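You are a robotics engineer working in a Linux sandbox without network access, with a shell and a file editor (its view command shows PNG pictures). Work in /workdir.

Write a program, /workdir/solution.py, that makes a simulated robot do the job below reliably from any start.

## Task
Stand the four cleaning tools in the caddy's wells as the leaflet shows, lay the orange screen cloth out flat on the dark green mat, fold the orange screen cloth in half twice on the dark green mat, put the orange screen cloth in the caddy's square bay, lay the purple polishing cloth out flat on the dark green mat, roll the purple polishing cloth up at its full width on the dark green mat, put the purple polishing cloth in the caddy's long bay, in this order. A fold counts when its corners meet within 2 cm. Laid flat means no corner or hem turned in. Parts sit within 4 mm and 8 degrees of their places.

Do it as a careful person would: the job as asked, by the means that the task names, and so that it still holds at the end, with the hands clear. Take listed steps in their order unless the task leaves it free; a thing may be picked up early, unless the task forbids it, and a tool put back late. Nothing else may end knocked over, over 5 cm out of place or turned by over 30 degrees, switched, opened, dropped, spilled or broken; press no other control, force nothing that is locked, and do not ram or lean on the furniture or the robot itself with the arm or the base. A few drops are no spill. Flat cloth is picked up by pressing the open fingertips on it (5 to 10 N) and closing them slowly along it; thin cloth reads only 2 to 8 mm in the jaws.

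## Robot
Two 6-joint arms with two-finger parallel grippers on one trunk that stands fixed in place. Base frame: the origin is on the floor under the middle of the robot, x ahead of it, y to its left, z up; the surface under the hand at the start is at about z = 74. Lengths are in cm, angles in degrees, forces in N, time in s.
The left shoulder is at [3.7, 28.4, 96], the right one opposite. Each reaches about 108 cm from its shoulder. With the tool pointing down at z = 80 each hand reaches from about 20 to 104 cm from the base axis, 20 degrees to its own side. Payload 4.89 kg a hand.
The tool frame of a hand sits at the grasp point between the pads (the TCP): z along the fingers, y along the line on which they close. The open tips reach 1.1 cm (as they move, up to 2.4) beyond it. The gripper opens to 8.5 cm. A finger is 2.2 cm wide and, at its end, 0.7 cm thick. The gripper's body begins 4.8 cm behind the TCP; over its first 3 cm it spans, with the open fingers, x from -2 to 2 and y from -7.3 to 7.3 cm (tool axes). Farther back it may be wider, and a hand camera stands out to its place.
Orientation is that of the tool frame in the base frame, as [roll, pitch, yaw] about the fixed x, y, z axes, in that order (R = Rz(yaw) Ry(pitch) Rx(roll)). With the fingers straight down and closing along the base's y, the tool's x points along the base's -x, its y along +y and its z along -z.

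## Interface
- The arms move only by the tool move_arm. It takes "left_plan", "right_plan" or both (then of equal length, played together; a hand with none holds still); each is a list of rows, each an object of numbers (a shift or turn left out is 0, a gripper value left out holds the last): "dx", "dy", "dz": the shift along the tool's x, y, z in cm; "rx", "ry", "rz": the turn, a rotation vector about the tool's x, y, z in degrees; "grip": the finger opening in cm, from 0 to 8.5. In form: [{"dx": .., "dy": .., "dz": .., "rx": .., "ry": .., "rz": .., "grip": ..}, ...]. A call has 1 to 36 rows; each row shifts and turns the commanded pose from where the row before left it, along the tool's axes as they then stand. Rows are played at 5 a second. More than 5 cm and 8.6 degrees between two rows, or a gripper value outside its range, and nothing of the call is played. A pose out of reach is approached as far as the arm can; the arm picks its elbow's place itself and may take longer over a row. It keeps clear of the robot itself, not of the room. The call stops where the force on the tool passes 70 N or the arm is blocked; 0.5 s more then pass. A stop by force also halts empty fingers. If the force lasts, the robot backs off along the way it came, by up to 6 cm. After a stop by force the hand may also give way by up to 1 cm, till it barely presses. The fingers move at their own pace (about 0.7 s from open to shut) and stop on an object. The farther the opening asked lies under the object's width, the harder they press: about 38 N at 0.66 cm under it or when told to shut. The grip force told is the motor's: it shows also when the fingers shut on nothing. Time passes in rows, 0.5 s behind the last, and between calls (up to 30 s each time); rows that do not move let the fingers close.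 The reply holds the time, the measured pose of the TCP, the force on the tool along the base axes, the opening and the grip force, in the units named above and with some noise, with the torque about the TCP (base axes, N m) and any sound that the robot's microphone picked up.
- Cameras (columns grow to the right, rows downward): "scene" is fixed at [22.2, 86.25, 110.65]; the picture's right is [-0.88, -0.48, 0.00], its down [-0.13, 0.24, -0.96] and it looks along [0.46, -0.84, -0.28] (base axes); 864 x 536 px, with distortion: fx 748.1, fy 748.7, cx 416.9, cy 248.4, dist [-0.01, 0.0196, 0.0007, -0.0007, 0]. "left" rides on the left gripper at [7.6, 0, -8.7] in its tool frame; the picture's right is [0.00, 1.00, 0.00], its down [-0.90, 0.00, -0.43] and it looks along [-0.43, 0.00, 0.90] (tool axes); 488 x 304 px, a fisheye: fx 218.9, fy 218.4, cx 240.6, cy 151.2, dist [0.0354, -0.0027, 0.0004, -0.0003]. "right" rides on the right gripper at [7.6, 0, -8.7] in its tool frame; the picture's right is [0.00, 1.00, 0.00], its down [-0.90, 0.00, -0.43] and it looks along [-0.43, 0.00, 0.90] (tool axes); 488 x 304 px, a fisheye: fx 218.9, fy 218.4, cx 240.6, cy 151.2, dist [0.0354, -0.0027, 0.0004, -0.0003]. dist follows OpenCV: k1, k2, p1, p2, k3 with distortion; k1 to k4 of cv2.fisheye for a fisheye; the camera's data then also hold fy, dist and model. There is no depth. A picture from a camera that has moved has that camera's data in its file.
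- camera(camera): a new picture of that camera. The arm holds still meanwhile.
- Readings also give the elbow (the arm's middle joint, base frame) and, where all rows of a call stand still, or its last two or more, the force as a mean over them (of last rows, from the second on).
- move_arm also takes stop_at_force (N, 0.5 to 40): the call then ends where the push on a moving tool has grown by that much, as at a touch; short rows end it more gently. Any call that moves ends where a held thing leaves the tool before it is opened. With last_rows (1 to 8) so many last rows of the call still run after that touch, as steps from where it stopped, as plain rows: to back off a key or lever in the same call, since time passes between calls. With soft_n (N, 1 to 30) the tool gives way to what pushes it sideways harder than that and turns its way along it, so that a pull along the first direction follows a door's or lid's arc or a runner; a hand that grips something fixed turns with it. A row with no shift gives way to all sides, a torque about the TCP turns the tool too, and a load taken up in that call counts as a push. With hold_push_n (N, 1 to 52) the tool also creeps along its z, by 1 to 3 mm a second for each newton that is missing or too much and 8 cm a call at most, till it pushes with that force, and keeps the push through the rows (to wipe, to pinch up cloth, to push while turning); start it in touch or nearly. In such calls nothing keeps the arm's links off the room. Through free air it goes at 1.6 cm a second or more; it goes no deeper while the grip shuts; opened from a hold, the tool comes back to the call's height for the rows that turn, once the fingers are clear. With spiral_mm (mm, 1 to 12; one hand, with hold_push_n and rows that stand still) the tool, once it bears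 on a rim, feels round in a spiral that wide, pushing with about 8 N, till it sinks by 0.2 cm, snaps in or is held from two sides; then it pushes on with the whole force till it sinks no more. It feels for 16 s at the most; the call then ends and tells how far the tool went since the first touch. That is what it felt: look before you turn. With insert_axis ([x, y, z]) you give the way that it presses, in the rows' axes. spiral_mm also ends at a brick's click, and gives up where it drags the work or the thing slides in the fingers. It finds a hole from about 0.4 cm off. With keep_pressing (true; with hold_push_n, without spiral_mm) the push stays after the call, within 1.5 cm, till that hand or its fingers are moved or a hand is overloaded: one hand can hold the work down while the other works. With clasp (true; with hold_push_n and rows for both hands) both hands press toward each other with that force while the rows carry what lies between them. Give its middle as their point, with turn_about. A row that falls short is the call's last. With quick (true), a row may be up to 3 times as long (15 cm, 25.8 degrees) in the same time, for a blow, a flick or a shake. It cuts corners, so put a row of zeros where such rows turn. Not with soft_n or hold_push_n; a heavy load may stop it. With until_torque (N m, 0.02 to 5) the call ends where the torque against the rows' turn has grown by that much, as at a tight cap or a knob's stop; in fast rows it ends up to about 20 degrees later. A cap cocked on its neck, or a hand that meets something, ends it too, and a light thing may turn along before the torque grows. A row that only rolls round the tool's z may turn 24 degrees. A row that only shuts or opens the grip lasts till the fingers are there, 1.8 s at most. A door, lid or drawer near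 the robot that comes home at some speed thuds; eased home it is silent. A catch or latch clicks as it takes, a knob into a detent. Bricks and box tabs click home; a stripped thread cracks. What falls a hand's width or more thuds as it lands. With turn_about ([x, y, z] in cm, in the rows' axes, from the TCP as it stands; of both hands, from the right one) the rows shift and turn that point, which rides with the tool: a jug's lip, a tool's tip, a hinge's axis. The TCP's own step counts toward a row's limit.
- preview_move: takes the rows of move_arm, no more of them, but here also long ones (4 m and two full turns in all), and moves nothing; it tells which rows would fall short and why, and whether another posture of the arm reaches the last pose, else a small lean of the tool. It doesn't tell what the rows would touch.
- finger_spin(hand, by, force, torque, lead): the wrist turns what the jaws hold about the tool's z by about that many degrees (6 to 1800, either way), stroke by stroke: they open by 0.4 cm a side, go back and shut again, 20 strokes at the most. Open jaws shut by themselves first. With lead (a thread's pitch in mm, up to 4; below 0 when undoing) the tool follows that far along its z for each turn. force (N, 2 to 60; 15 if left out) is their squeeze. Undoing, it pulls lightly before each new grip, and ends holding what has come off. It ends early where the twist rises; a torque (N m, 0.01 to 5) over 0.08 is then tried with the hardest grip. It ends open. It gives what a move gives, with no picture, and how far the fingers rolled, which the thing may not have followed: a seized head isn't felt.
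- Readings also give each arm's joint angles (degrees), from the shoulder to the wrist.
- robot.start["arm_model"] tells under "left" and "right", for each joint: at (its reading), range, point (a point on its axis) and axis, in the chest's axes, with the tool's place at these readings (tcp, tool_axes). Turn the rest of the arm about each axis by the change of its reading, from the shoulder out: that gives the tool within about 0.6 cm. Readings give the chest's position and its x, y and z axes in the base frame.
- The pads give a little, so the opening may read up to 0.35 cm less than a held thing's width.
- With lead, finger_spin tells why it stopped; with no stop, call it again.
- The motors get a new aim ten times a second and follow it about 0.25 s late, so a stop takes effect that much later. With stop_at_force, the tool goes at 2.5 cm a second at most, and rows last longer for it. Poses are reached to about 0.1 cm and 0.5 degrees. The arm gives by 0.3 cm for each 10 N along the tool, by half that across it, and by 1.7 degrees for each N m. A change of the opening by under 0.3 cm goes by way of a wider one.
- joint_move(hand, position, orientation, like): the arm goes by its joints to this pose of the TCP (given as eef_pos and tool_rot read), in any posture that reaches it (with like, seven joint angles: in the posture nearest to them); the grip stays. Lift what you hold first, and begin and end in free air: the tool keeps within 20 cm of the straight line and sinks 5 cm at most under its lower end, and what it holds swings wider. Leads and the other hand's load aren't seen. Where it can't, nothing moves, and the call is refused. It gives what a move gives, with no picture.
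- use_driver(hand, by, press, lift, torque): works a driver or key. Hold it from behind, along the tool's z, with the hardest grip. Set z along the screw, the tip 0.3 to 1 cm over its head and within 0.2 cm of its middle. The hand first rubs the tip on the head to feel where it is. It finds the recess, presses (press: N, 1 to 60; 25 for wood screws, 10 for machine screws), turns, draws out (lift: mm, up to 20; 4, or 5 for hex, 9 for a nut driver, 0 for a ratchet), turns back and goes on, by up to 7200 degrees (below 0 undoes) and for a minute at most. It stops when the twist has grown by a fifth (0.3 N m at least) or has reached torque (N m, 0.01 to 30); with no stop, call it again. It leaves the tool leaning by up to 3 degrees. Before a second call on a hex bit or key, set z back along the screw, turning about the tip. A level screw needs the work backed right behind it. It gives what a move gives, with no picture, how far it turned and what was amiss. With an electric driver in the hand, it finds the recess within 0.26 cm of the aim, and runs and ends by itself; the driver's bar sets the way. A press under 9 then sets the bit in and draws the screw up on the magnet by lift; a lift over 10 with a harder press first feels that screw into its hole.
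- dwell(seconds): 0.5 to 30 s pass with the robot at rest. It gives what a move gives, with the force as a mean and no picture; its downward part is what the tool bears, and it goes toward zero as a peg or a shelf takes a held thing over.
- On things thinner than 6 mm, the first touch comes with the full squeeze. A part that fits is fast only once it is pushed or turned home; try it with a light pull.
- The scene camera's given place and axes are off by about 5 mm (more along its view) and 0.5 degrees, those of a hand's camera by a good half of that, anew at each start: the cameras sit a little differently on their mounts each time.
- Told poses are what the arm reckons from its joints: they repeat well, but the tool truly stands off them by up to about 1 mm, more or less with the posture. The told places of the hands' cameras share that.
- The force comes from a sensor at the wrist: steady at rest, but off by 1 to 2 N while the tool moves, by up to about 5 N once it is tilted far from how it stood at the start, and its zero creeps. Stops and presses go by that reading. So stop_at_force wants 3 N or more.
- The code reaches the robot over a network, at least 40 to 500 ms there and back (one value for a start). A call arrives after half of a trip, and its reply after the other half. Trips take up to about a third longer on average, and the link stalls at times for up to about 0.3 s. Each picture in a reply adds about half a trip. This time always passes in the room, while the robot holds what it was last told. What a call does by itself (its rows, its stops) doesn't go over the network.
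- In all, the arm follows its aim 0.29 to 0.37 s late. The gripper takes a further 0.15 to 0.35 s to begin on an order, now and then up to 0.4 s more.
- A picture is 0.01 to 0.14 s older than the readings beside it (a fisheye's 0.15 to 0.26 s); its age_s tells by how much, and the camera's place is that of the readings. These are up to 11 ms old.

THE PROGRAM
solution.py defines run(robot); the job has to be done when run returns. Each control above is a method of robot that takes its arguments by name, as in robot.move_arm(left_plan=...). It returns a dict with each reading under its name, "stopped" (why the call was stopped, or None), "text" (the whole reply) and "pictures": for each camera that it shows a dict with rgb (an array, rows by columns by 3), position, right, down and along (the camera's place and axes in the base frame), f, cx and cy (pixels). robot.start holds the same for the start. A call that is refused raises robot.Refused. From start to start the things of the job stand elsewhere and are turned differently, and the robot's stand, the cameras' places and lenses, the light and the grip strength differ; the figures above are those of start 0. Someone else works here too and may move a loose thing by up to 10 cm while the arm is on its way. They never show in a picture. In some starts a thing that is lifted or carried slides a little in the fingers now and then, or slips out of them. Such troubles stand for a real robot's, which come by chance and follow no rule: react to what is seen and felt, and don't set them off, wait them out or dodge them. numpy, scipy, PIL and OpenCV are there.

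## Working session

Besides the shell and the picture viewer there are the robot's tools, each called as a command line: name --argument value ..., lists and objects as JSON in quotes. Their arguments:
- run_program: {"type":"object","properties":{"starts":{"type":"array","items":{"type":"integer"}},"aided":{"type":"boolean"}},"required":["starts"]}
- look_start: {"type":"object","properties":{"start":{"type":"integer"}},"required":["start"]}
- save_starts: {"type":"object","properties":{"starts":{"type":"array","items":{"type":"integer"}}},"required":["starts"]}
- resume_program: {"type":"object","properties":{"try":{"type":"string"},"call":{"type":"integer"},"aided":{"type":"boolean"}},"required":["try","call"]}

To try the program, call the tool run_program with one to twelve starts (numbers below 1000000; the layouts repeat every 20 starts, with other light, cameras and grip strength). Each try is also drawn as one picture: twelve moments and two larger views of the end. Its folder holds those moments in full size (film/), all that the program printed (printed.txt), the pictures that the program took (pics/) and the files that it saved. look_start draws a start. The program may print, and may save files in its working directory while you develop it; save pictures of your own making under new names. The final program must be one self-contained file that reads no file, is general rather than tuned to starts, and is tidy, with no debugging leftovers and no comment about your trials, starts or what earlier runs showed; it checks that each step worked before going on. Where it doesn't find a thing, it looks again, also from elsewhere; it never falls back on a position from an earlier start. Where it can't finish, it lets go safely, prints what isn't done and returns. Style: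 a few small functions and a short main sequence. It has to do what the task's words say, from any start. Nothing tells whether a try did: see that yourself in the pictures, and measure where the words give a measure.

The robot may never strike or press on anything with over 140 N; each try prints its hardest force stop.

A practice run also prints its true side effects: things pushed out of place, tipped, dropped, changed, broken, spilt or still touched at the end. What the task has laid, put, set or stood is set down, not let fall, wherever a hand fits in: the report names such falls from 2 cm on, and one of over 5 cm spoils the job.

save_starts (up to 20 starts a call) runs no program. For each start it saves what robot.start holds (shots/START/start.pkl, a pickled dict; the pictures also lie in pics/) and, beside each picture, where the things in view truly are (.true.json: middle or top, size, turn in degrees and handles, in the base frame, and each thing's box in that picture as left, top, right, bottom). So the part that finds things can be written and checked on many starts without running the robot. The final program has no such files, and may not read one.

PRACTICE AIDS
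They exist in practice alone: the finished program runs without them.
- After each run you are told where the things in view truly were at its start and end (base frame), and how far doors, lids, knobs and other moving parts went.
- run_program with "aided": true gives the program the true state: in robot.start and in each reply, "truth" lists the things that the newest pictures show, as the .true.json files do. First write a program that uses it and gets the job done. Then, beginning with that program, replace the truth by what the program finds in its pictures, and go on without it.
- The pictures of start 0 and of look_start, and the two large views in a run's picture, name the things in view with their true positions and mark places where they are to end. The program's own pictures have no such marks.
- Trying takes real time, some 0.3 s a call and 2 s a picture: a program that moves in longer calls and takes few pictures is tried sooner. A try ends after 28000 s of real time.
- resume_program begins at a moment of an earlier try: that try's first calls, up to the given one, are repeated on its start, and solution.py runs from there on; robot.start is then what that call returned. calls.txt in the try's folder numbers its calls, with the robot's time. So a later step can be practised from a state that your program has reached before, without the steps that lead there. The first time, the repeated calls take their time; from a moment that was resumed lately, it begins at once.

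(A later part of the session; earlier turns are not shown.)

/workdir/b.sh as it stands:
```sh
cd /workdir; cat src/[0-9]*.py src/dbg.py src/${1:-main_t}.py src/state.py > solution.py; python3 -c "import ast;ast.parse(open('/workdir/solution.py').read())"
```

```bash
cd /workdir; sh b.sh main_f; python3 t1.py 2>&1 | tail -5; cat src/50_cloth.py
```

```text
drag | unroll2 | pat2 | reach 6.6 t 55
folded [13.53, 27.04] | folded [13.85, 13.97] | reach 0.7 t 48
folded [13.53, 27.04] | folded [13.85, 13.97] | reach 3.2 t 41
bay [40.2, 44.47] | bay [85.56, 45.37] | reach 0.3 t 129
rolled [35.79, 24.67] | reach 6.1 t 192
# ---------------------------------------------------------------- seeing cloth

Cloth = namedtuple("Cloth", "name colour size")
ORANGE = Cloth("orange screen cloth", (23, 8, 0.35, 1.0, 0.12), (26.4, 26.4))
PURPLE = Cloth("purple polishing cloth", (272, 45, 0.15, 1.0, 0.03), (35.4, 24.4))
CAMERA = np.array([7.6, 0.0, -8.7])      # a hand camera's place in its tool frame
MAT_HALF = 19.5
BRINK = 21.5                 # from the mat's middle to the table's near edge
STEP = 0.25                  # the spacing of an outline's points
ROUND = np.array([(1, -1), (1, 1), (-1, 1), (-1, -1)])        # a rectangle's corners, anticlockwise


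def area(points):
    return cv2.contourArea(np.asarray(points, np.float32), True)


def middle_of(points):
    return (points.min(0) + points.max(0)) / 2


def gaps(points, places):
    return dist(np.asarray(places)[..., None, :], points).min(-1)


def nearest(points, places):
    return points[dist(np.asarray(places)[..., None, :], points).argmin(-1)]


def sides_of(corners):
    return np.stack([corners, np.roll(corners, -1, 0)], 1)


def outward(side):
    return turned(unit(side[1] - side[0]), -90)


def table_top(view, mat):
    """Where the picture shows the table and what lies on it."""
    seen = view.patch(largest(grown(grown(wooden(view) | green(view), 2), -4)))
    mask = np.zeros(view.free.shape, np.uint8)
    if len(seen):
        hull = cv2.convexHull(np.clip(seen, mat.centre - [BRINK + 1, 75], mat.centre + [45, 53]).astype(np.float32))[:, 0]
        border = np.linspace(hull, np.roll(hull, -1, 0), 30, axis=1).reshape(-1, 2)
        cv2.fillPoly(mask, [view.pixels(at(border, TABLE)).astype(np.int32)], 1)
    return mask > 0


def spot_cloth(view, cloth, mat, z=TABLE + 0.2):
    """The cloth's outline on the table, anticlockwise, and whether all of it is in view; or None, False."""
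    mask = view.colour(*cloth.colour) & table_top(view, mat)
    mask = ndimage.binary_fill_holes(mask & grown(largest(grown(grown(mask, 1), -3)), 9))
    if mask.sum() < 150:
        return None, False
    fine = cv2.resize(cv2.GaussianBlur(mask.astype(np.float32), (0, 0), 0.6), None, fx=3, fy=3) > 0.5
    contours, _ = cv2.findContours(fine.astype(np.uint8), cv2.RETR_EXTERNAL, cv2.CHAIN_APPROX_NONE)
    points = view.on_plane((max(contours, key=cv2.contourArea)[:, 0] - 1) / 3, z)
    points = ndimage.gaussian_filter1d(points if area(points) > 0 else points[::-1], 2, 0, mode="wrap")
    way = np.cumsum(dist(points, np.roll(points, 1, 0)))
    even = np.stack([np.interp(np.arange(0, way[-1], STEP), way, c, period=way[-1]) for c in points.T], 1)
    whole = not (grown(mask, 2) & ~view.free).any() and not mask[:2].any()
    return even, whole


def look_down(rig, hand, place, distance=45.0):
    """A view with a place on the table in the middle of what the fingers leave free."""
    for lean in range(0, 40, 3):
        rot = facing(0, 4 - lean)
        pos = at(place, TABLE) - rot.apply(CAMERA + distance * unit([-0.18, 0, 1]))
        if spare_reach(hand, pos, rot) > 1:
            break
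    return look_from(rig, hand, pos, pos[2] - TABLE, 0, 4 - lean)


def park(rig, hand, mat):
    """Takes a hand out of the other one's way."""
    if dist(rig.pos(hand), resting(hand, mat).pos) > 3:
        travel(rig, {hand: resting(hand, mat)})


def find_cloth(rig, cloth, mat, near):
    """The outline of the whole cloth, seen from above it."""
    rig.cloth = cloth.name  #DEV
    for place in (near, *(mat.centre + shift for shift in ((0, 0), (5, 32), (0, -35)))):
        for distance in cloth.size[0] + np.array([11, 11, 19]):
            hand, other = HANDS if place[1] > mat.centre[1] - 20 else HANDS[::-1]
            park(rig, other, mat)
            points, whole = spot_cloth(look_down(rig, hand, place, distance), cloth, mat)
            if points is None or not 60 < area(points) < 1.3 * np.prod(cloth.size):
                break
            if whole and dist(middle_of(points), place) < 12:
                return points
            place = middle_of(points)
    raise Failed(f"the {cloth.name} was not found")


def spread_corners(points, size, suspect=(0, 0)):
    """Where a sheet's corners would lie if all that is turned in were opened out; in doubt, towards suspect."""
    def fit(frame):
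        outside = (abs(within(frame, points)) - half).max(1)
        return np.sum(np.exp(-(outside / 0.5) ** 2) - np.clip(outside - 0.6, 0, 2)) + 8 * frame.centre @ suspect

    half, frames = np.divide(size, 2), []
    for yaw in np.arange(-45, 135, 0.75):
        local = turned(points, -yaw)
        low, high = np.percentile(local, [3, 97], axis=0)
        slack = half - (high - low) / 2
        frames += [Frame(turned((low + high) / 2 + slack * shift, yaw), yaw) for shift in grid((0, 0), 1, 1).reshape(-1, 2)]
    return placed(max(frames, key=fit), ROUND * half)


def sharp_corner(points, near):
    """Where the outline's two edges beside a corner would meet."""
    ring = np.roll(points, -np.argmin(dist(points, near)), 0)
    edges = ring[12:32], ring[-32:-12]
    normals = [outward((edge[:4].mean(0), edge[-4:].mean(0))) for edge in edges]
    return near + np.linalg.lstsq(normals, [n @ (edge.mean(0) - near) for n, edge in zip(normals, edges)], rcond=0.5)[0]


def worst_flaw(points, corners):
    """Where the outline falls most short of the flat cloth's (a place, or several along a hem), by how much, and the way out."""
    border = np.linspace(corners, np.roll(corners, -1, 0), 6, endpoint=False, axis=1).reshape(-1, 2)
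    short = np.array([-cv2.pointPolygonTest(points.astype(np.float32), tuple(p), True) - 0.4 for p in border])
    hem_short = np.sort(short.reshape(4, 6)[:, 1:])[:, 1]
    short[::6] = np.maximum(short[::6], gaps(points, [sharp_corner(points, c) for c in corners]))
    k, hem = np.argmax(short), np.argmax(hem_short)
    if hem_short[hem] > max(0.7, short[k] / 3):
        return nearest(points, border[6 * hem + 1:6 * hem + 6]), max(hem_short[hem] + 0.8, short[k]), outward(sides_of(corners)[hem])
    return nearest(points, border[[k]]), short[k], unit(outward(border[[k - 1, k]]) + outward(border[[k, k - 23]]))


def bends(points, reach):
    """How sharply the outline turns at each point, over some reach either way."""
    ahead, behind = (np.roll(points, k * int(reach / STEP), 0) for k in (-1, 1))
    return wrap(bearing((ahead - points).T) - bearing((points - behind).T))


def hems(points, size):
    """The outline's straight stretches from corner to corner: how much like a whole hem each is, its ends, their bends."""
    tight, wide = bends(points, 1.5), bends(points, 5)
    corners = np.flatnonzero((tight + wide == ndimage.maximum_filter1d(tight + wide, 13, mode="wrap")) & (tight + wide > 50))
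    for pair in map(list, permutations(corners, 2)):
        ends, span = points[pair], dist(*points[pair])
        inset = (ends[0] - np.roll(points, -pair[0], 0)) @ outward(ends)
        crooked = abs(inset[:(pair[1] - pair[0]) % len(points)]).max()
        if 19 < span < size[0] + 2.5 and crooked < 3.5:
            cornered = np.sum(1.4 * np.exp(-((wide[pair] - 90) / 22) ** 2) + np.minimum(tight[pair], 80) / 60)
            misfit = min(abs(span - np.array(size)))
            yield cornered + min(inset.max(), 22) / 8 - 0.3 * crooked - 0.2 * misfit, ends, wide[pair]
```

run_program --starts '[0,1,2,3,4,5,6,7,8,9,10,11]' --aided true

```text
start 0: the program ran to its end; ended at 336 s after 176 calls; force stops 0; side effects: none; picture: runs/035_start0/film.png
truly, at the start (base frame, cm): cleaning caddy middle [68.2, -45.0, 75.7], turned 48.0 degrees; swab tube middle [59.6, -15.4, 78.2], turned -163.0 degrees; screen cleaner bottle middle [75.0, 1.6, 80.2], turned -169.0 degrees; keyboard brush middle [66.7, -21.4, 80.0], turned -119.0 degrees; air blower middle [75.6, -7.4, 80.3], turned 142.0 degrees; orange screen cloth middle [55.5, 38.3, 75.9], its own corners [[58.2, 39.1, 74.1], [61.3, 30.7, 74.1], [55.3, 28.0, 77.8], [46.9, 48.0, 74.2]], 31% lying open; dark green mat top [64.8, 2.0, 74.0], turned -90.0 degrees; caddy's square bay top [70.1, -52.5, 74.4], turned 48.0 degrees; purple polishing cloth middle [86.5, 33.8, 75.8], its own corners [[82.1, 31.4, 74.1], [86.7, 22.9, 74.1], [93.9, 29.3, 74.3], [84.5, 34.3, 78.7]], 28% lying open
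truly, at the end (base frame, cm): cleaning caddy middle [68.3, -45.2, 75.7], turned 48.0 degrees; swab tube middle [60.1, -46.2, 78.6], turned -162.0 degrees; screen cleaner bottle middle [52.3, -44.2, 80.6], turned -167.0 degrees; keyboard brush middle [66.4, -45.5, 77.1], turned 161.0 degrees; air blower middle [75.6, -7.4, 80.3], turned 142.0 degrees; orange screen cloth middle [55.5, 38.3, 75.9], its own corners [[58.2, 39.1, 74.1], [61.3, 30.7, 74.1], [55.3, 28.0, 77.8], [46.9, 48.0, 74.2]], 31% lying open; dark green mat top [64.8, 2.0, 74.0], turned -90.0 degrees; caddy's square bay top [70.2, -52.6, 74.4], turned 48.0 degrees; purple polishing cloth middle [86.5, 33.8, 75.8], its own corners [[82.1, 31.4, 74.1], [86.7, 22.9, 74.1], [93.9, 29.3, 74.3], [84.5, 34.3, 78.7]], 28% lying open; caddy's long bay top [74.2, -38.7, 74.4], turned 48.0 degrees; leaflet middle [100.1, -10.9, 87.3], turned -90.0 degrees
Stopped, because the keyboard brush does not stand in its well. Not done: standing the tools in their wells; folding and stowing the orange cloth; rolling and stowing the purple cloth.

start 1: the program ran to its end; ended at 1387 s after 652 calls; force stops 0; side effects: none; picture: runs/035_start1/film.png
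truly, at the start (base frame, cm): cleaning caddy middle [79.8, -43.9, 75.7], turned 26.0 degrees; swab tube middle [76.2, -18.6, 78.2], turned 27.0 degrees; screen cleaner bottle middle [69.8, -4.2, 80.2], turned -138.0 degrees; keyboard brush middle [65.6, -19.6, 80.0], turned -68.0 degrees; air blower middle [81.3, -11.4, 80.3], turned 174.0 degrees; orange screen cloth middle [68.9, 36.1, 76.7], its own corners [[69.9, 37.5, 74.1], [72.6, 29.4, 74.1], [74.0, 28.1, 74.1], [63.6, 41.3, 76.3]], 15% lying open; dark green mat top [74.8, 2.0, 74.0], turned -90.0 degrees; caddy's square bay top [78.9, -51.5, 74.4], turned 26.0 degrees; purple polishing cloth middle [89.1, 42.1, 75.8], its own corners [[83.8, 39.5, 74.1], [88.1, 31.8, 76.5], [95.6, 36.1, 74.2], [89.2, 51.7, 74.1]], 31% lying open; caddy's long bay top [87.7, -40.1, 74.4], turned 26.0 degrees
truly, at the end (base frame, cm): cleaning caddy middle [79.5, -43.9, 75.7], turned 26.0 degrees; swab tube middle [71.6, -41.8, 78.6], turned 27.0 degrees; screen cleaner bottle middle [65.0, -37.2, 80.6], turned -138.0 degrees; keyboard brush middle [78.9, -38.3, 80.4], turned -67.0 degrees; air blower middle [72.6, -34.3, 80.7], turned -166.0 degrees; orange screen cloth middle [73.3, 0.4, 74.8], its own corners [[61.1, 1.5, 74.1], [76.8, 16.0, 75.2], [64.5, -2.6, 74.1], [76.4, -15.0, 74.1]], 45% lying open; dark green mat top [74.8, 2.0, 74.0], turned -90.0 degrees; caddy's square bay top [78.6, -51.5, 74.4], turned 26.0 degrees; purple polishing cloth middle [89.1, 42.1, 75.8], its own corners [[83.8, 39.5, 74.1], [88.1, 31.8, 76.5], [95.6, 36.1, 74.2], [89.2, 51.7, 74.1]], 31% lying open; caddy's long bay top [87.4, -40.1, 74.4], turned 26.0 degrees; leaflet middle [110.9, -22.3, 87.3], turned -91.0 degrees
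Stopped, because the orange screen cloth would not lie flat. Not done: folding and stowing the orange cloth; rolling and stowing the purple cloth.

start 2: the program ran to its end; ended at 1326 s after 623 calls; force stops 0; side effects: none; picture: runs/035_start2/film.png
truly, at the start (base frame, cm): cleaning caddy middle [73.5, -53.9, 75.7], turned -83.0 degrees; swab tube middle [74.9, -35.2, 78.2], turned 59.0 degrees; screen cleaner bottle middle [56.1, -11.0, 80.2], turned 67.0 degrees; keyboard brush middle [62.3, -25.3, 80.0], turned -96.0 degrees; air blower middle [75.1, -11.6, 80.3], turned 6.0 degrees; orange screen cloth middle [60.1, 30.3, 75.9], its own corners [[62.0, 32.5, 74.1], [66.4, 24.0, 74.1], [60.7, 19.6, 78.1], [50.6, 35.0, 74.1]], 31% lying open; dark green mat top [69.8, -3.0, 74.0], turned -90.0 degrees; caddy's square bay top [66.7, -50.6, 74.4], turned -83.0 degrees; purple polishing cloth middle [82.9, 28.0, 75.7], its own corners [[78.0, 26.1, 74.1], [80.6, 16.6, 74.1], [89.4, 21.3, 75.1], [85.7, 34.3, 74.1]], 32% lying open; caddy's long bay top [74.6, -62.6, 74.4], turned -83.0 degrees
truly, at the end (base frame, cm): cleaning caddy middle [73.0, -52.7, 75.7], turned -86.0 degrees; swab tube middle [77.8, -46.0, 78.6], turned 56.0 degrees; screen cleaner bottle middle [84.6, -41.7, 80.6], turned 64.0 degrees; keyboard brush middle [78.5, -54.2, 80.4], turned -98.0 degrees; air blower middle [84.6, -49.7, 80.7], turned 32.0 degrees; orange screen cloth middle [63.2, -4.6, 74.7], its own corners [[52.5, -10.7, 74.2], [77.0, -11.3, 75.2], [57.1, -14.0, 75.3], [55.2, 10.6, 74.4]], 47% lying open; dark green mat top [69.8, -3.0, 74.0], turned -90.0 degrees; caddy's square bay top [66.3, -49.0, 74.4], turned -86.0 degrees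; purple polishing cloth middle [82.9, 28.0, 75.7], its own corners [[78.0, 26.1, 74.1], [80.6, 16.6, 74.1], [89.4, 21.3, 75.1], [85.7, 34.3, 74.1]], 32% lying open; caddy's long bay top [73.6, -61.4, 74.4], turned -86.0 degrees
Stopped, because the orange screen cloth would not lie flat. Not done: folding and stowing the orange cloth; rolling and stowing the purple cloth.

start 3: the program ran to its end; ended at 1387 s after 608 calls; force stops 0; side effects: none; picture: runs/035_start3/film.png
truly, at the start (base frame, cm): cleaning caddy middle [65.0, -50.5, 75.7], turned -11.0 degrees; swab tube middle [56.2, -8.7, 78.2], turned -101.0 degrees; screen cleaner bottle middle [44.2, -15.2, 80.2], turned -6.0 degrees; keyboard brush middle [63.8, -26.7, 80.0], turned -86.0 degrees; air blower middle [60.2, -18.9, 80.3], turned -165.0 degrees; orange screen cloth middle [53.6, 33.8, 76.2], its own corners [[56.2, 34.4, 74.1], [57.6, 26.8, 74.1], [57.4, 25.1, 74.1], [46.6, 41.1, 74.1]], 20% lying open; dark green mat top [59.8, -3.0, 74.0], turned -90.0 degrees; caddy's square bay top [59.7, -56.0, 74.4], turned -11.0 degrees; purple polishing cloth middle [81.8, 25.9, 75.8], its own corners [[75.7, 25.4, 74.1], [76.1, 15.3, 74.1], [85.3, 16.9, 74.1], [88.4, 30.3, 74.5]], 34% lying open; caddy's long bay top [73.6, -52.1, 74.4], turned -11.0 degrees; leaflet middle [93.7, -28.0, 87.3], turned -95.0 degrees
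truly, at the end (base frame, cm): cleaning caddy middle [65.0, -50.5, 75.7], turned -11.0 degrees; swab tube middle [59.9, -44.0, 78.6], turned -100.0 degrees; screen cleaner bottle middle [57.4, -36.4, 80.6], turned -16.0 degrees; keyboard brush middle [67.9, -45.5, 80.4], turned -86.0 degrees; air blower middle [65.1, -38.5, 80.7], turned 176.0 degrees; orange screen cloth middle [61.1, -56.5, 75.2], its own corners [[55.3, -60.3, 74.5], [56.8, -60.6, 74.5], [53.6, -63.2, 74.5], [52.6, -62.1, 74.5]], 29% lying open; dark green mat top [59.8, -3.0, 74.0], turned -90.0 degrees; caddy's square bay top [59.7, -56.0, 74.4], turned -11.0 degrees; purple polishing cloth middle [73.5, -52.9, 75.8], its own corners [[71.0, -65.1, 75.0], [80.5, -44.5, 78.4], [75.0, -40.3, 74.8], [71.3, -59.6, 75.5]], 23% lying open; caddy's long bay top [73.6, -52.1, 74.4], turned -11.0 degrees; leaflet middle [93.7, -28.0, 87.3], turned -95.0 degrees
Stopped, because the purple polishing cloth would not lie flat. Not done: rolling and stowing the purple cloth.

start 4: the program ran to its end; ended at 1399 s after 583 calls; force stops 0; side effects: none; picture: runs/035_start4/film.png
truly, at the start (base frame, cm): cleaning caddy middle [78.3, -47.0, 75.7], turned 3.0 degrees; swab tube middle [59.9, -19.0, 78.2], turned -124.0 degrees; screen cleaner bottle middle [65.7, -10.1, 80.2], turned -139.0 degrees; keyboard brush middle [60.9, -28.4, 80.0], turned -51.0 degrees; air blower middle [78.0, -5.3, 80.3], turned -49.0 degrees; orange screen cloth middle [64.0, 30.2, 76.1], its own corners [[66.3, 29.8, 74.1], [65.4, 21.4, 74.1], [64.4, 19.7, 74.1], [57.3, 38.8, 74.1]], 26% lying open; dark green mat top [69.8, -3.0, 74.0], turned -90.0 degrees; caddy's square bay top [74.5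, -53.6, 74.4], turned 3.0 degrees; purple polishing cloth middle [85.0, 31.0, 75.8], its own corners [[81.0, 29.3, 74.1], [84.3, 19.6, 74.1], [89.9, 25.6, 76.0], [88.1, 40.0, 74.1]], 29% lying open; caddy's long bay top [87.1, -46.5, 74.4], turned 3.0 degrees
truly, at the end (base frame, cm): cleaning caddy middle [78.3, -47.0, 75.7], turned 3.0 degrees; swab tube middle [71.8, -42.0, 78.6], turned -124.0 degrees; screen cleaner bottle middle [67.6, -35.2, 80.6], turned -138.0 degrees; keyboard brush middle [80.0, -41.5, 80.4], turned -52.0 degrees; air blower middle [75.6, -35.3, 80.7], turned -49.0 degrees; orange screen cloth middle [77.2, -55.3, 76.3], its own corners [[80.4, -53.4, 74.5], [84.7, -60.7, 76.6], [79.1, -46.0, 74.7], [81.5, -50.1, 74.5]], 29% lying open; dark green mat top [69.8, -3.0, 74.0], turned -90.0 degrees; caddy's square bay top [74.5, -53.6, 74.4], turned 3.0 degrees; purple polishing cloth middle [85.0, 31.0, 75.8], its own corners [[81.0, 29.3, 74.1], [84.3, 19.6, 74.1], [89.9, 25.6, 76.0], [88.1, 40.0, 74.1]], 29% lying open; caddy's long bay top [87.1, -46.5, 74.4], turned 3.0 degrees
Stopped, because the orange screen cloth would not lie flat. Not done: folding and stowing the orange cloth; rolling and stowing the purple cloth.

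start 5: the program ran to its end; ended at 1326 s after 581 calls; force stops 0; side effects: none; picture: runs/035_start5/film.png
truly, at the start (base frame, cm): cleaning caddy middle [81.5, -47.1, 75.7], turned -174.0 degrees; swab tube middle [74.7, -9.8, 78.2], turned -79.0 degrees; screen cleaner bottle middle [97.3, 1.0, 80.2], turned -20.0 degrees; keyboard brush middle [69.9, -23.9, 80.0], turned -108.0 degrees; air blower middle [88.6, -18.0, 80.3], turned 109.0 degrees; orange screen cloth middle [67.9, 26.1, 76.0], its own corners [[70.0, 27.3, 74.4], [70.0, 18.8, 74.1], [71.7, 15.9, 77.0], [59.0, 32.8, 74.2]], 26% lying open; dark green mat top [74.8, 2.0, 74.0], turned -90.0 degrees; caddy's square bay top [85.0, -40.3, 74.4], turned -174.0 degrees; purple polishing cloth middle [94.8, 34.0, 75.7], its own corners [[88.1, 33.0, 74.1], [90.5, 22.8, 74.1], [98.5, 25.4, 74.9], [96.9, 35.8, 79.7]], 34% lying open; caddy's long bay top [72.8, -48.1, 74.4], turned -174.0 degrees
truly, at the end (base frame, cm): cleaning caddy middle [81.5, -47.1, 75.7], turned -174.0 degrees; swab tube middle [88.3, -51.8, 78.6], turned -80.0 degrees; screen cleaner bottle middle [92.8, -58.3, 80.6], turned -40.0 degrees; keyboard brush middle [80.1, -52.7, 80.4], turned -108.0 degrees; air blower middle [84.8, -58.6, 80.7], turned 110.0 degrees; orange screen cloth middle [86.2, -40.4, 75.5], its own corners [[79.7, -47.8, 75.5], [80.6, -47.8, 74.9], [85.0, -45.0, 74.5], [82.3, -46.2, 74.5]], 25% lying open; dark green mat top [74.8, 2.0, 74.0], turned -90.0 degrees; caddy's square bay top [85.0, -40.3, 74.4], turned -174.0 degrees; purple polishing cloth middle [74.2, 6.8, 74.2], its own corners [[91.2, 19.5, 74.2], [90.8, -3.7, 75.1], [57.4, -5.9, 74.1], [56.3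, 18.5, 74.5]], 99% lying open; caddy's long bay top [72.8, -48.1, 74.4], turned -174.0 degrees; leaflet middle [111.6, -25.8, 87.3], turned -90.0 degrees
Stopped, because the purple polishing cloth would not lie flat. Not done: rolling and stowing the purple cloth.

start 6: the program ran to its end; ended at 1317 s after 571 calls; force stops 0; side effects: none; picture: runs/035_start6/film.png
truly, at the start (base frame, cm): cleaning caddy middle [56.6, -46.6, 75.7], turned -126.0 degrees; swab tube middle [46.9, -5.4, 78.2], turned 106.0 degrees; screen cleaner bottle middle [63.6, -13.6, 80.2], turned 27.0 degrees; keyboard brush middle [43.9, -21.9, 80.0], turned -63.0 degrees; air blower middle [64.3, 8.2, 80.3], turned -87.0 degrees; orange screen cloth middle [45.6, 26.4, 76.1], its own corners [[48.2, 26.7, 74.1], [45.8, 18.7, 74.1], [48.2, 16.8, 74.1], [39.9, 35.7, 74.1]], 23% lying open; dark green mat top [54.8, 2.0, 74.0], turned -90.0 degrees; caddy's square bay top [53.9, -39.5, 74.4], turned -126.0 degrees; purple polishing cloth middle [68.0, 31.7, 75.9], its own corners [[63.9, 30.1, 74.1], [67.4, 20.6, 74.3], [73.2, 26.0, 76.0], [68.1, 41.2, 76.5]], 28% lying open; caddy's long bay top [51.5, -53.7, 74.4], turned -126.0 degrees; leaflet middle [90.3, -26.1, 87.3], turned -87.0 degrees
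truly, at the end (base frame, cm): cleaning caddy middle [56.6, -46.6, 75.7], turned -126.0 degrees; swab tube middle [64.7, -44.9, 78.6], turned 106.0 degrees; screen cleaner bottle middle [72.6, -45.9, 80.6], turned 27.0 degrees; keyboard brush middle [59.8, -51.5, 80.4], turned -64.0 degrees; air blower middle [67.3, -52.0, 80.7], turned -94.0 degrees; orange screen cloth middle [53.5, -40.1, 75.1], its own corners [[52.2, -31.5, 75.3], [50.9, -32.1, 75.1], [50.5, -31.5, 74.6], [52.3, -31.7, 75.5]], 26% lying open; dark green mat top [54.8, 2.0, 74.0], turned -90.0 degrees; caddy's square bay top [53.9, -39.5, 74.4], turned -126.0 degrees; purple polishing cloth middle [56.1, 0.0, 74.1], its own corners [[73.7, -12.4, 74.1], [73.8, 11.8, 75.3], [38.4, 12.4, 74.1], [38.1, -12.1, 74.2]], 100% lying open; caddy's long bay top [51.5, -53.7, 74.4], turned -126.0 degrees
Stopped, because the purple polishing cloth would not lie flat. Not done: rolling and stowing the purple cloth.

start 7: the program ran to its end; ended at 1643 s after 725 calls; force stops 0; side effects: none; picture: runs/035_start7/film.png
truly, at the start (base frame, cm): cleaning caddy middle [61.0, -35.4, 75.7], turned -109.0 degrees; swab tube middle [62.9, 6.6, 78.2], turned 144.0 degrees; screen cleaner bottle middle [41.5, -13.8, 80.2], turned -135.0 degrees; keyboard brush middle [55.9, -8.4, 80.0], turned -77.0 degrees; air blower middle [75.5, 14.3, 80.3], turned -41.0 degrees; orange screen cloth middle [50.4, 41.8, 76.0], its own corners [[53.0, 43.0, 74.1], [54.8, 34.8, 74.1], [51.3, 31.0, 77.7], [42.7, 48.5, 74.1]], 30% lying open; dark green mat top [54.8, 12.0, 74.0], turned -90.0 degrees; caddy's square bay top [56.4, -29.3, 74.4], turned -109.0 degrees; purple polishing cloth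 middle [74.0, 49.7, 75.8], its own corners [[68.7, 49.0, 74.1], [72.3, 38.8, 74.1], [78.4, 43.1, 74.8], [80.6, 57.9, 74.1]], 29% lying open; caddy's long bay top [58.2, -43.7, 74.4], turned -109.0 degrees; leaflet middle [92.2, -10.0, 87.3], turned -90.0 degrees
truly, at the end (base frame, cm): cleaning caddy middle [61.0, -35.4, 75.7], turned -109.0 degrees; swab tube middle [68.1, -31.2, 78.6], turned 144.0 degrees; screen cleaner bottle middle [76.0, -29.9, 80.6], turned -135.0 degrees; keyboard brush middle [65.4, -39.1, 80.4], turned -78.0 degrees; air blower middle [72.8, -37.3, 80.7], turned -41.0 degrees; orange screen cloth middle [56.0, -31.2, 75.3], its own corners [[51.3, -25.5, 75.0], [53.4, -22.0, 74.9], [52.4, -22.6, 74.5], [52.0, -25.2, 74.6]], 26% lying open; dark green mat top [54.8, 12.0, 74.0], turned -90.0 degrees; caddy's square bay top [56.4, -29.3, 74.4], turned -109.0 degrees; purple polishing cloth middle [59.0, -43.2, 76.0], its own corners [[71.8, -47.0, 76.2], [51.6, -42.6, 75.7], [46.2, -42.2, 76.1], [69.0, -46.4, 77.2]], 20% lying open; caddy's long bay top [58.2, -43.7, 74.4], turned -109.0 degrees
The caddy is packed.

start 8: the program ran to its end; ended at 1485 s after 598 calls; force stops 0; side effects: none; picture: runs/035_start8/film.png
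truly, at the start (base frame, cm): cleaning caddy middle [62.7, -36.7, 75.7], turned -172.0 degrees; swab tube middle [76.2, -16.3, 78.2], turned -56.0 degrees; screen cleaner bottle middle [64.4, 6.5, 80.2], turned 0.0 degrees; keyboard brush middle [62.3, -14.1, 80.0], turned -79.0 degrees; air blower middle [47.6, -10.6, 80.3], turned -88.0 degrees; orange screen cloth middle [55.4, 34.0, 76.3], its own corners [[57.3, 34.7, 74.1], [61.0, 27.7, 74.1], [52.3, 24.3, 74.1], [53.4, 41.4, 74.1]], 22% lying open; dark green mat top [59.8, 7.0, 74.0], turned -90.0 degrees; caddy's square bay top [66.0, -29.8, 74.4], turned -172.0 degrees; purple polishing cloth middle [78.5, 41.3, 75.8], its own corners [[74.4, 37.8, 74.1], [80.7, 29.9, 74.3], [85.7, 36.6, 74.3], [78.2, 52.3, 74.1]], 31% lying open; caddy's long bay top [54.0, -37.9, 74.4], turned -172.0 degrees; leaflet middle [93.1, -23.1, 87.3], turned -81.0 degrees
truly, at the end (base frame, cm): cleaning caddy middle [62.7, -36.7, 75.7], turned -172.0 degrees; swab tube middle [69.5, -41.2, 78.6], turned -57.0 degrees; screen cleaner bottle middle [74.3, -47.6, 80.6], turned 5.0 degrees; keyboard brush middle [61.4, -42.3, 80.4], turned -79.0 degrees; air blower middle [66.3, -48.1, 80.7], turned -88.0 degrees; orange screen cloth middle [65.9, -29.7, 75.3], its own corners [[68.0, -24.4, 75.5], [71.7, -23.0, 75.2], [73.8, -23.9, 75.0], [70.9, -23.3, 75.6]], 27% lying open; dark green mat top [59.8, 7.0, 74.0], turned -90.0 degrees; caddy's square bay top [66.0, -29.8, 74.4], turned -172.0 degrees; purple polishing cloth middle [53.2, -35.5, 76.3], its own corners [[51.4, -48.2, 74.9], [54.1, -26.3, 74.5], [51.3, -23.1, 76.2], [53.8, -45.1, 77.4]], 19% lying open; caddy's long bay top [54.0, -37.9, 74.4], turned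 -172.0 degrees; leaflet middle [93.1, -23.1, 87.3], turned -81.0 degrees
The caddy is packed.

start 9: the program ran to its end; ended at 1334 s after 599 calls; force stops 0; side effects: none; picture: runs/035_start9/film.png
truly, at the start (base frame, cm): cleaning caddy middle [72.6, -38.5, 75.7], turned 42.0 degrees; swab tube middle [73.7, 8.4, 78.2], turned -65.0 degrees; screen cleaner bottle middle [87.1, -6.2, 80.2], turned -12.0 degrees; keyboard brush middle [66.5, -14.4, 80.0], turned -122.0 degrees; air blower middle [92.3, -12.8, 80.3], turned -95.0 degrees; orange screen cloth middle [62.6, 47.3, 76.0], its own corners [[64.3, 49.6, 74.1], [68.8, 41.8, 74.1], [69.0, 38.3, 76.2], [52.9, 51.4, 74.1]], 27% lying open; dark green mat top [69.8, 12.0, 74.0], turned -90.0 degrees; caddy's square bay top [73.7, -46.1, 74.4], turned 42.0 degrees; purple polishing cloth middle [86.8, 42.4, 75.7], its own corners [[81.3, 42.2, 74.1], [84.4, 32.5, 74.1], [90.2, 34.7, 75.4], [93.2, 49.5, 74.1]], 29% lying open; caddy's long bay top [79.1, -32.6, 74.4], turned 42.0 degrees
truly, at the end (base frame, cm): cleaning caddy middle [72.6, -38.5, 75.7], turned 42.0 degrees; swab tube middle [64.4, -38.6, 78.6], turned -64.0 degrees; screen cleaner bottle middle [56.8, -36.0, 80.6], turned -12.0 degrees; keyboard brush middle [70.3, -33.2, 80.4], turned -122.0 degrees; air blower middle [63.2, -31.1, 80.7], turned -105.0 degrees; orange screen cloth middle [68.5, 8.0, 74.6], its own corners [[68.2, -9.9, 75.3], [57.6, 9.3, 75.3], [70.6, 23.2, 76.8], [62.7, 8.6, 75.0]], 43% lying open; dark green mat top [69.8, 12.0, 74.0], turned -90.0 degrees; caddy's square bay top [73.7, -46.1, 74.4], turned 42.0 degrees; purple polishing cloth middle [86.8, 42.4, 75.7], its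 own corners [[81.3, 42.2, 74.1], [84.4, 32.5, 74.1], [90.2, 34.7, 75.4], [93.2, 49.5, 74.1]], 29% lying open; caddy's long bay top [79.0, -32.6, 74.4], turned 42.0 degrees; leaflet middle [106.8, -6.7, 87.3], turned -90.0 degrees
Stopped, because the orange screen cloth would not lie flat. Not done: folding and stowing the orange cloth; rolling and stowing the purple cloth.

start 10: the program ran to its end; ended at 1054 s after 475 calls; force stops 0; side effects: none; picture: runs/035_start10/film.png
truly, at the start (base frame, cm): cleaning caddy middle [77.5, -52.0, 75.7], turned 75.0 degrees; swab tube middle [74.0, -17.6, 78.2], turned 89.0 degrees; screen cleaner bottle middle [67.9, -13.0, 80.2], turned -8.0 degrees; keyboard brush middle [74.0, -29.0, 80.0], turned -90.0 degrees; air blower middle [83.9, -13.8, 80.3], turned 35.0 degrees; orange screen cloth middle [63.6, 32.0, 76.2], its own corners [[64.7, 33.2, 74.1], [67.5, 25.5, 74.1], [67.2, 22.1, 77.2], [54.8, 38.3, 74.1]], 24% lying open; dark green mat top [69.8, -3.0, 74.0], turned -90.0 degrees; caddy's square bay top [82.6, -57.7, 74.4], turned 75.0 degrees; purple polishing cloth middle [84.3, 31.5, 75.6], its own corners [[77.8, 29.9, 74.1], [80.9, 20.4, 76.2], [88.5, 22.2, 74.3], [94.4, 39.7, 74.1]], 36% lying open; caddy's long bay top [79.8, -43.6, 74.4], turned 75.0 degrees
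truly, at the end (base frame, cm): cleaning caddy middle [77.5, -52.0, 75.7], turned 75.0 degrees; swab tube middle [70.7, -56.6, 78.6], turned 89.0 degrees; screen cleaner bottle middle [62.9, -58.5, 80.6], turned -8.0 degrees; keyboard brush middle [72.7, -48.7, 80.4], turned -91.0 degrees; air blower middle [65.6, -50.9, 80.7], turned 45.0 degrees; orange screen cloth middle [82.6, -57.8, 74.9], its own corners [[78.0, -49.6, 74.9], [77.7, -50.0, 74.6], [79.7, -50.5, 76.8], [79.0, -50.0, 75.1]], 27% lying open; dark green mat top [69.8, -3.0, 74.0], turned -90.0 degrees; caddy's square bay top [82.6, -57.7, 74.4], turned 75.0 degrees; purple polishing cloth middle [81.1, -43.1, 75.6], its own corners [[68.0, -43.0, 74.5], [91.1, -49.4, 75.3], [92.6, -48.8, 74.9], [70.8, -43.5, 75.3]], 21% lying open; caddy's long bay top [79.8, -43.6, 74.4], turned 75.0 degrees; leaflet middle [107.2, -25.0, 87.3], turned -90.0 degrees
The caddy is packed.

start 11: the program ran to its end; ended at 1460 s after 635 calls; force stops 0; side effects: none; picture: runs/035_start11/film.png
truly, at the start (base frame, cm): cleaning caddy middle [78.9, -41.0, 75.7], turned -127.0 degrees; swab tube middle [76.4, -4.2, 78.2], turned -86.0 degrees; screen cleaner bottle middle [85.9, -13.7, 80.2], turned -130.0 degrees; keyboard brush middle [69.8, -14.8, 80.0], turned -68.0 degrees; air blower middle [85.3, 8.1, 80.3], turned 76.0 degrees; orange screen cloth middle [68.4, 44.4, 76.4], its own corners [[70.6, 43.8, 74.1], [66.9, 36.2, 74.1], [64.7, 37.5, 74.8], [61.9, 53.6, 74.2]], 19% lying open; dark green mat top [74.8, 7.0, 74.0], turned -90.0 degrees; caddy's square bay top [76.3, -33.9, 74.4], turned -127.0 degrees; purple polishing cloth middle [91.3, 37.1, 76.0], its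 own corners [[88.4, 34.1, 74.1], [92.3, 27.8, 74.9], [99.1, 33.6, 74.1], [89.4, 36.1, 78.0]], 22% lying open; caddy's long bay top [73.6, -48.1, 74.4], turned -127.0 degrees
truly, at the end (base frame, cm): cleaning caddy middle [78.9, -41.0, 75.7], turned -127.0 degrees; swab tube middle [86.9, -39.2, 78.6], turned -86.0 degrees; screen cleaner bottle middle [94.9, -40.4, 80.6], turned -131.0 degrees; keyboard brush middle [82.0, -46.0, 80.4], turned -68.0 degrees; air blower middle [89.5, -46.6, 80.7], turned 85.0 degrees; orange screen cloth middle [75.4, -34.1, 75.0], its own corners [[72.0, -26.0, 75.2], [74.4, -25.3, 74.5], [72.6, -25.9, 74.5], [73.2, -25.3, 74.9]], 25% lying open; dark green mat top [74.8, 7.0, 74.0], turned -90.0 degrees; caddy's square bay top [76.3, -33.9, 74.4], turned -127.0 degrees; purple polishing cloth middle [76.7, 6.3, 76.3], its own corners [[71.0, 9.4, 75.1], [80.1, 4.9, 74.6], [80.2, 3.6, 74.1], [73.0, 10.3, 75.0]], 13% lying open; caddy's long bay top [73.6, -48.1, 74.4], turned -127.0 degrees
Stopped, because the purple polishing cloth would not lie flat. Not done: rolling and stowing the purple cloth.
```

```bash
cd /workdir; cat sm.py; python3 sm.py 035
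```

```text
import sys,re,glob
# one-line-per-start summary
for d in sorted(glob.glob(f'runs/{sys.argv[1]}_*'),key=lambda d:int(d.split('start')[1])):
    o=[];last=''
    for l in open(d+'/log.txt'):
        m=re.match(r'\[(\d+)s/\d+ p(\d+)\] (.*)',l)
        if 'CRASH' in l or 'Error' in l or 'Failed:' in l: o.append(l.strip()[:80])
        if not m: continue
        t,p,r=m.groups()
        if r.startswith(('orange','purple')): w=r.split(); last=f"{w[1][1:-1]}/{w[2][1:] if w[2][0]=='0' else w[2]}"
        elif r.startswith('ACT folded') or r.startswith('ACT bay'): o.append(r.split()[1]+re.sub(r'\s+',' ',(re.search(r'TF (\[.*\])',r) or [0,r[4:]])[1]))
        elif r.startswith('ACT rolled'): o.append(r[4:])
        elif r.startswith('ACT'): o.append(f"{last} {r.split()[1]}"); last=''
        elif r.startswith('ends'): o.append('/'.join(str(round(x)) for x in eval(r[5:r.index(']')+1])))
        elif r.startswith(('TOOLS','FLAT','STOWED','DONE','fallen','moved','slide')): o.append(f"{last} <{t}s p{p} {r[:12]}>"); last=''
    print(d.split('start')[1]+':',' '.join(o),f'END {t}')
0:  <184s p32 fallen keybo>  <207s p34 fallen keybo>  <228s p36 fallen keybo>  <249s p38 fallen keybo>  <269s p40 fallen keybo>  <290s p42 fallen keybo>  <313s p44 fallen keybo> [334s/446 p46] Failed: the keyboard brush does not stand in its well END 334
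1:  <116s p26 slide -0.6 0>  <120s p27 slide -0.6 0>  <185s p35 TOOLS 1 {'he> 22.4/.17 open  hang  hang 17.7/.47 lay 3.5/.87 drag 2.3/.95 unroll 2.6/.97 pat 2.0/.99 unroll 2.5/.99 pat 2.6/.99 pat 2.6/.99 unroll 2.6/.99 pat 2.7/.99 unroll 3.0/.98 pat 3.0/.99 lay 1.6/.98 drag 1.2/1.02 unroll 1.2/1.02 pat 0.4/1.03 <588s p67 FLAT> folded[ 0.5 1.3 26.2 26.6 26.7 27.1] folded[0.4 0.4 0.6 0.8 1.1 1.3] bay[ 2.7 6.7 8.5 8.7 11.2 13.8] 14.9/.3 fetch 19.3/.25 open  hang  hang 15.9/.6 lay 1.0/.97 drag 0.8/.98 <928s p88 FLAT> folded[ 3.5 4.6 23.9 25. 26.5 27.9] folded[ 1.5 3.8 4.9 15.9 16.8 17.7] 16.8/.35 open  hang 15.6/.52 lay 2.0/.94 drag 0.8/.99 <1128s p102 FLAT> folded[ 2.8 3.7 23.5 24.4 26.8 27.9] folded[ 2.5 3.7 23. 23.1 26.4 26.5] folded[ 2.2 3.7 22.4 22.6 25.9 26. ] folded[ 2.3 3.7 22.7 22.7 26.1 26.2] 12.9/.52 lay 14.6/.47 lay 20.4/.2 open  hang  hang [1386s/2594 p119] Failed: the orange screen cloth would not lie flat END 1386
2:  <164s p35 TOOLS 2 {'he> 17.0/.31 open  hang 19.4/.41 lay 1.9/.9 drag 0.9/.99 unroll 0.8/1.01 <329s p44 FLAT> folded[ 0.9 3.5 24.5 25.3 25.6 26.2] folded[ 0.5 5.5 5.9 12.7 12.9 18. ] 16.2/.34 open  hang 15.0/.57 lay 5.3/.88 drag 1.1/1.0 unroll 0.8/1.02 <553s p61 FLAT> folded[ 1.3 3.5 25.2 25.3 25.5 25.5] folded[1. 1.4 1.7 2.2 2.5 3.5] bay[ 5.4 8.6 10.7 14.2 15. 19.6] 16.6/.41 fetch 14.1/.38 fetch 21.2/.21 open  hang  hang 16.7/.53 lay 1.8/.97 drag 1.8/.98 unroll 1.5/.99 pat 0.8/1.0 <932s p88 FLAT> folded[ 1.3 1.5 25.1 25.8 26.3 27. ] folded[0.8 1.1 1.1 1.5 1.5 2.5] bay[2.9 3.5 4.7 5.9 6.2 9.1] 15.8/.31 fetch 17.3/.27 open  hang  hang  hang 16.7/.37 open  hang  hang 17.6/.48 lay [1325s/2625 p115] Failed: the orange screen cloth would not lie flat END 1325
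3:  <184s p35 TOOLS 3 {'he> 20.3/.2 open  hang  hang 15.5/.55 lay 13.1/.56 lay 13.1/.55 lay 13.2/.55 open  hang  hang 16.0/.53 lay 13.5/.53 lay 13.5/.53 lay 13.5/.53 open  hang  hang 15.2/.58 lay 2.1/.95 drag 1.0/.99 unroll 0.6/.99 <761s p65 FLAT> folded[ 0.6 1.5 25.2 25.2 26.5 26.5] folded[0.4 0.7 2.1 2.3 2.4 2.6] bay[1.5 1.5 3.2 3.4 4.1 4.5]  <882s p73 STOWED> 20.9/.31 open 22.7/.24 open  hang  hang  hang 19.7/.49 lay 3.8/.8 lay 0.7/.99 <1134s p87 FLAT> 30/30 26/26 22/22 19/18 14/13 9/9 7/6 rolled [7.22, 25.9] bay[1.5 1.5 3.2 3.4 4.1 4.5] [1385s/2601 p115] Failed: the purple polishing cloth would not lie flat END 1385
4:  <200s p35 TOOLS 4 {'he> 19.0/.27 open  hang  hang 17.8/.49 lay 1.5/.95 drag 0.5/1.01 <398s p46 FLAT> folded[ 0.9 1. 26.1 26.1 26.2 26.2] folded[ 0.4 1.5 1.7 13.8 13.9 15.3] 14.0/.35 open  hang  hang 17.5/.46 lay 9.4/.69 lay 8.8/.76 lay 0.9/.98 drag 0.6/1.01 <762s p68 FLAT> folded[ 2.6 3.6 24.3 25.2 25.4 26. ] folded[ 2.5 3.6 24.8 25.3 25.7 25.8] folded[0.8 1.5 2.1 2.8 3. 3.8] bay[2. 2. 2.5 2.9 4.1 5.4] 17.1/.31 fetch 19.3/.23 open  hang  hang  hang 17.4/.45 lay 16.9/.53 lay 2.7/.89 drag 0.4/1.0 <1238s p101 FLAT> folded[ 0.9 1.3 25.9 26. 26.1 26.2] folded[0.3 0.5 0.6 1. 1. 1.3] bay[ 3.5 4.8 7.5 8.7 11.3 15.8] [1397s/2661 p115] Failed: the orange screen cloth would not lie flat END 1397
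5:  <184s p35 TOOLS 5 {'he> 19.5/.27 open  hang  hang 17.3/.48 lay 7.6/.82 lay 0.8/.98 <372s p46 FLAT> folded[ 0.5 0.9 25.4 25.8 26.1 26.6] folded[0.4 0.6 2.6 2.6 3.1 3.1] bay[1.1 2.4 3. 3.2 5.2 6.1]  <485s p54 STOWED> 22.4/.32 open  hang  hang 22.6/.25 open  hang  hang 16.8/.57 lay 6.9/.77 lay 2.7/.97 drag 2.7/1.0 unroll 2.4/.99 pat 1.4/1.0 unroll 0.9/1.01 pat 0.4/1.01 <895s p75 FLAT> 36/34 36/33 35/32 35/30 35/29 34/27 32/26 31/26 31/26 30/25 30/26 rolled [33.07, 24.63] 10.1/.8 lay 2.7/.93 drag 1.7/.98 unroll 1.5/.98 pat 1.0/.98 unroll [1324s/2450 p117] Failed: the purple polishing cloth would not lie flat END 1324
6:  <184s p35 TOOLS 6 {'he> 19.7/.23 open  hang  hang 16.9/.51 lay 9.0/.77 lay 1.3/.98 drag 0.9/1.0 unroll 0.6/1.0 <435s p48 FLAT> folded[ 0.5 3.3 24.7 25. 26.4 26.8] folded[ 1.1 3.4 23.9 24.8 25.7 26.7] folded[0.8 3.2 3.3 3.3 3.9 4. ] bay[2.2 3.2 3.5 3.8 5. 5.9] 17.9/.31 fetch 19.7/.2 open  hang  hang  hang 13.7/.64 lay 1.6/.97 drag 0.5/1.01 <828s p74 FLAT> folded[ 0.7 1.5 25.7 25.9 26.2 26.4] folded[0.3 0.3 1.1 1.3 1.3 1.5] bay[0.3 0.9 1.4 1.5 1.8 2. ]  <949s p83 STOWED> 22.9/.27 open  hang  hang 12.9/.56 lay 11.0/.56 lay 11.3/.56 lay 11.2/.56 open 18.3/.54 lay 8.6/.72 lay 1.3/.97 lay [1315s/2542 p99] Failed: the purple polishing cloth would not lie flat END 1315
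7:  <181s p35 TOOLS 7 {'he> 17.5/.31 open  hang  hang  hang 16.3/.42 lay 3.6/.92 drag 2.1/1.01 unroll 2.1/1.01 pat 0.7/1.01 <434s p53 FLAT> folded[ 1.3 2.1 24.2 25.1 25.7 26.5] folded[1.3 1.9 2.1 2.1 2.3 3. ] bay[ 4.3 9.4 10.4 12.3 14.4 18.4] 14.8/.37 fetch 20.1/.23 open  hang  hang 17.9/.48 lay 2.8/.93 drag 0.7/1.01 <752s p75 FLAT> folded[ 1.1 2.4 24.4 24.4 26.6 26.7] folded[0.9 1. 1.6 1.8 1.9 2.8] bay[0.9 1.2 2.6 3.1 3.5 4.1]  <865s p83 STOWED> 21.1/.27 open  hang  hang  hang 16.5/.49 lay 16.8/.45 lay 22.4/.2 open  hang  hang 17.8/.54 lay 1.7/.96 drag 0.9/.98 unroll 0.5/.99 <1290s p105 FLAT> 31/31 27/27 22/22 20/20 15/15 9/9 9/10 9/10 10/7 10/7 7/7 rolled [7.72, 23.57] bay[0.9 1.2 2.6 3.1 3.5 4.1]  <1642s p143 STOWED>  <1642s p143 DONE> END 1642
8:  <210s p35 TOOLS 8 {'he> 18.4/.22 open  hang 17.9/.51 lay 1.1/.96 drag 0.6/1.02 <384s p43 FLAT> folded[ 1.5 1.6 26.2 26.4 26.5 26.6] folded[ 1.7 5.3 5.8 13.4 13.5 18.7] 15.4/.35 open  hang  hang 13.1/.4 open  hang  hang 15.7/.35 open  hang  hang 17.3/.53 lay 2.8/.93 drag 0.7/1.0 <868s p72 FLAT> folded[ 0.4 1. 25.5 25.6 25.8 25.9] folded[0.4 0.9 2. 2.1 2.3 2.3] bay[0.9 2.3 3. 3.1 4. 5.8]  <1001s p81 STOWED> 19.4/.28 open  hang 18.7/.58 lay 0.6/1.0 <1128s p88 FLAT> 30/29 24/23 19/19 18/18 18/19 18/18 14/14 11/11 9/10 5/7 rolled [6.76, 26.95] bay[0.9 2.3 3. 3.1 4. 5.8]  <1483s p123 STOWED>  <1483s p123 DONE> END 1483
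9:  <195s p35 TOOLS 9 {'he> 16.2/.27 open  hang 17.4/.49 lay 17.1/.47 lay 5.7/.78 lay 2.3/.94 drag 2.4/.99 unroll 2.6/.98 pat 2.4/.99 unroll 2.5/1.0 pat 1.9/1.01 pat 2.0/1.01 unroll 1.7/1.01 pat 1.7/1.0 unroll 1.4/1.0 pat 1.9/1.01 lay 1.7/1.0 pat 1.5/1.0 unroll 1.3/1.0 pat 2.9/.97 unroll 2.2/.98 pat 2.6/.98 drag 0.9/1.0 unroll 1.0/1.0 pat 1.5/1.01 unroll 1.1/1.01 pat 1.7/1.02 lay 1.5/.96 drag 0.9/1.01 unroll 0.6/1.01 <963s p85 FLAT> folded[ 0.7 1.5 25. 25.1 26.4 26.5] folded[0.7 0.7 2.4 2.5 3. 3. ] bay[1.4 1.5 5.4 6.8 6.8 8.2] 18.8/.25 fetch 21.3/.17 open  hang  hang 15.4/.38 open  hang  hang [1332s/2436 p108] Failed: the orange screen cloth would not lie flat END 1332
10:  <182s p35 TOOLS 10 {'h> 21.5/.24 open  hang  hang 12.5/.66 lay 2.6/.91 drag 0.7/1.0 <355s p45 FLAT> folded[ 0.6 1.2 25.9 26.1 26.2 26.4] folded[0.4 0.5 0.7 2. 2. 2.1] bay[0.6 1.1 1.4 1.9 2.7 3. ]  <475s p54 STOWED> 19.8/.33 open  hang 11.8/.53 lay 5.5/.79 lay 4.0/.89 drag 3.1/.93 unroll 2.2/.95 pat 2.6/.94 unroll2 2.7/.92 pat2 3.3/.91 lay 0.5/1.01 <805s p73 FLAT> 30/29 24/24 19/19 17/17 13/13 10/10 6/7 rolled [6.81, 25.79] bay[0.6 1.1 1.4 1.9 2.7 3. ]  <1052s p99 STOWED>  <1052s p99 DONE> END 1052
11:  <95s p21 slide -0.2 0>  <185s p35 TOOLS 11 {'h> 17.9/.2 open  hang  hang 12.7/.71 lay 0.5/1.0 <333s p44 FLAT> folded[ 0.4 1. 25.8 26.1 26.5 26.8] folded[0.6 0.9 1. 1.1 1.2 1.5] bay[0.9 0.9 1.3 1.4 1.9 2.6]  <443s p52 STOWED> 25.4/.21 open  hang 23.5/.2 open  hang 15.4/.56 open  hang 14.8/.56 open  hang 12.8/.55 open  hang 14.5/.53 lay 10.6/.62 lay 10.0/.65 lay 9.7/.69 open  hang 13.1/.56 lay 5.4/.81 lay 1.7/.93 drag 1.4/.96 unroll 1.0/.97 pat 1.1/.98 unroll 0.8/.98 <1177s p91 FLAT> 31/31 25/25 24/24 20/20 15/15 10/12 9/10 7/8 rolled [7.44, 25.29] bay[0.9 0.9 1.3 1.4 1.9 2.6] [1458s/3015 p121] Failed: the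 purple polishing cloth would not lie flat END 1458
```

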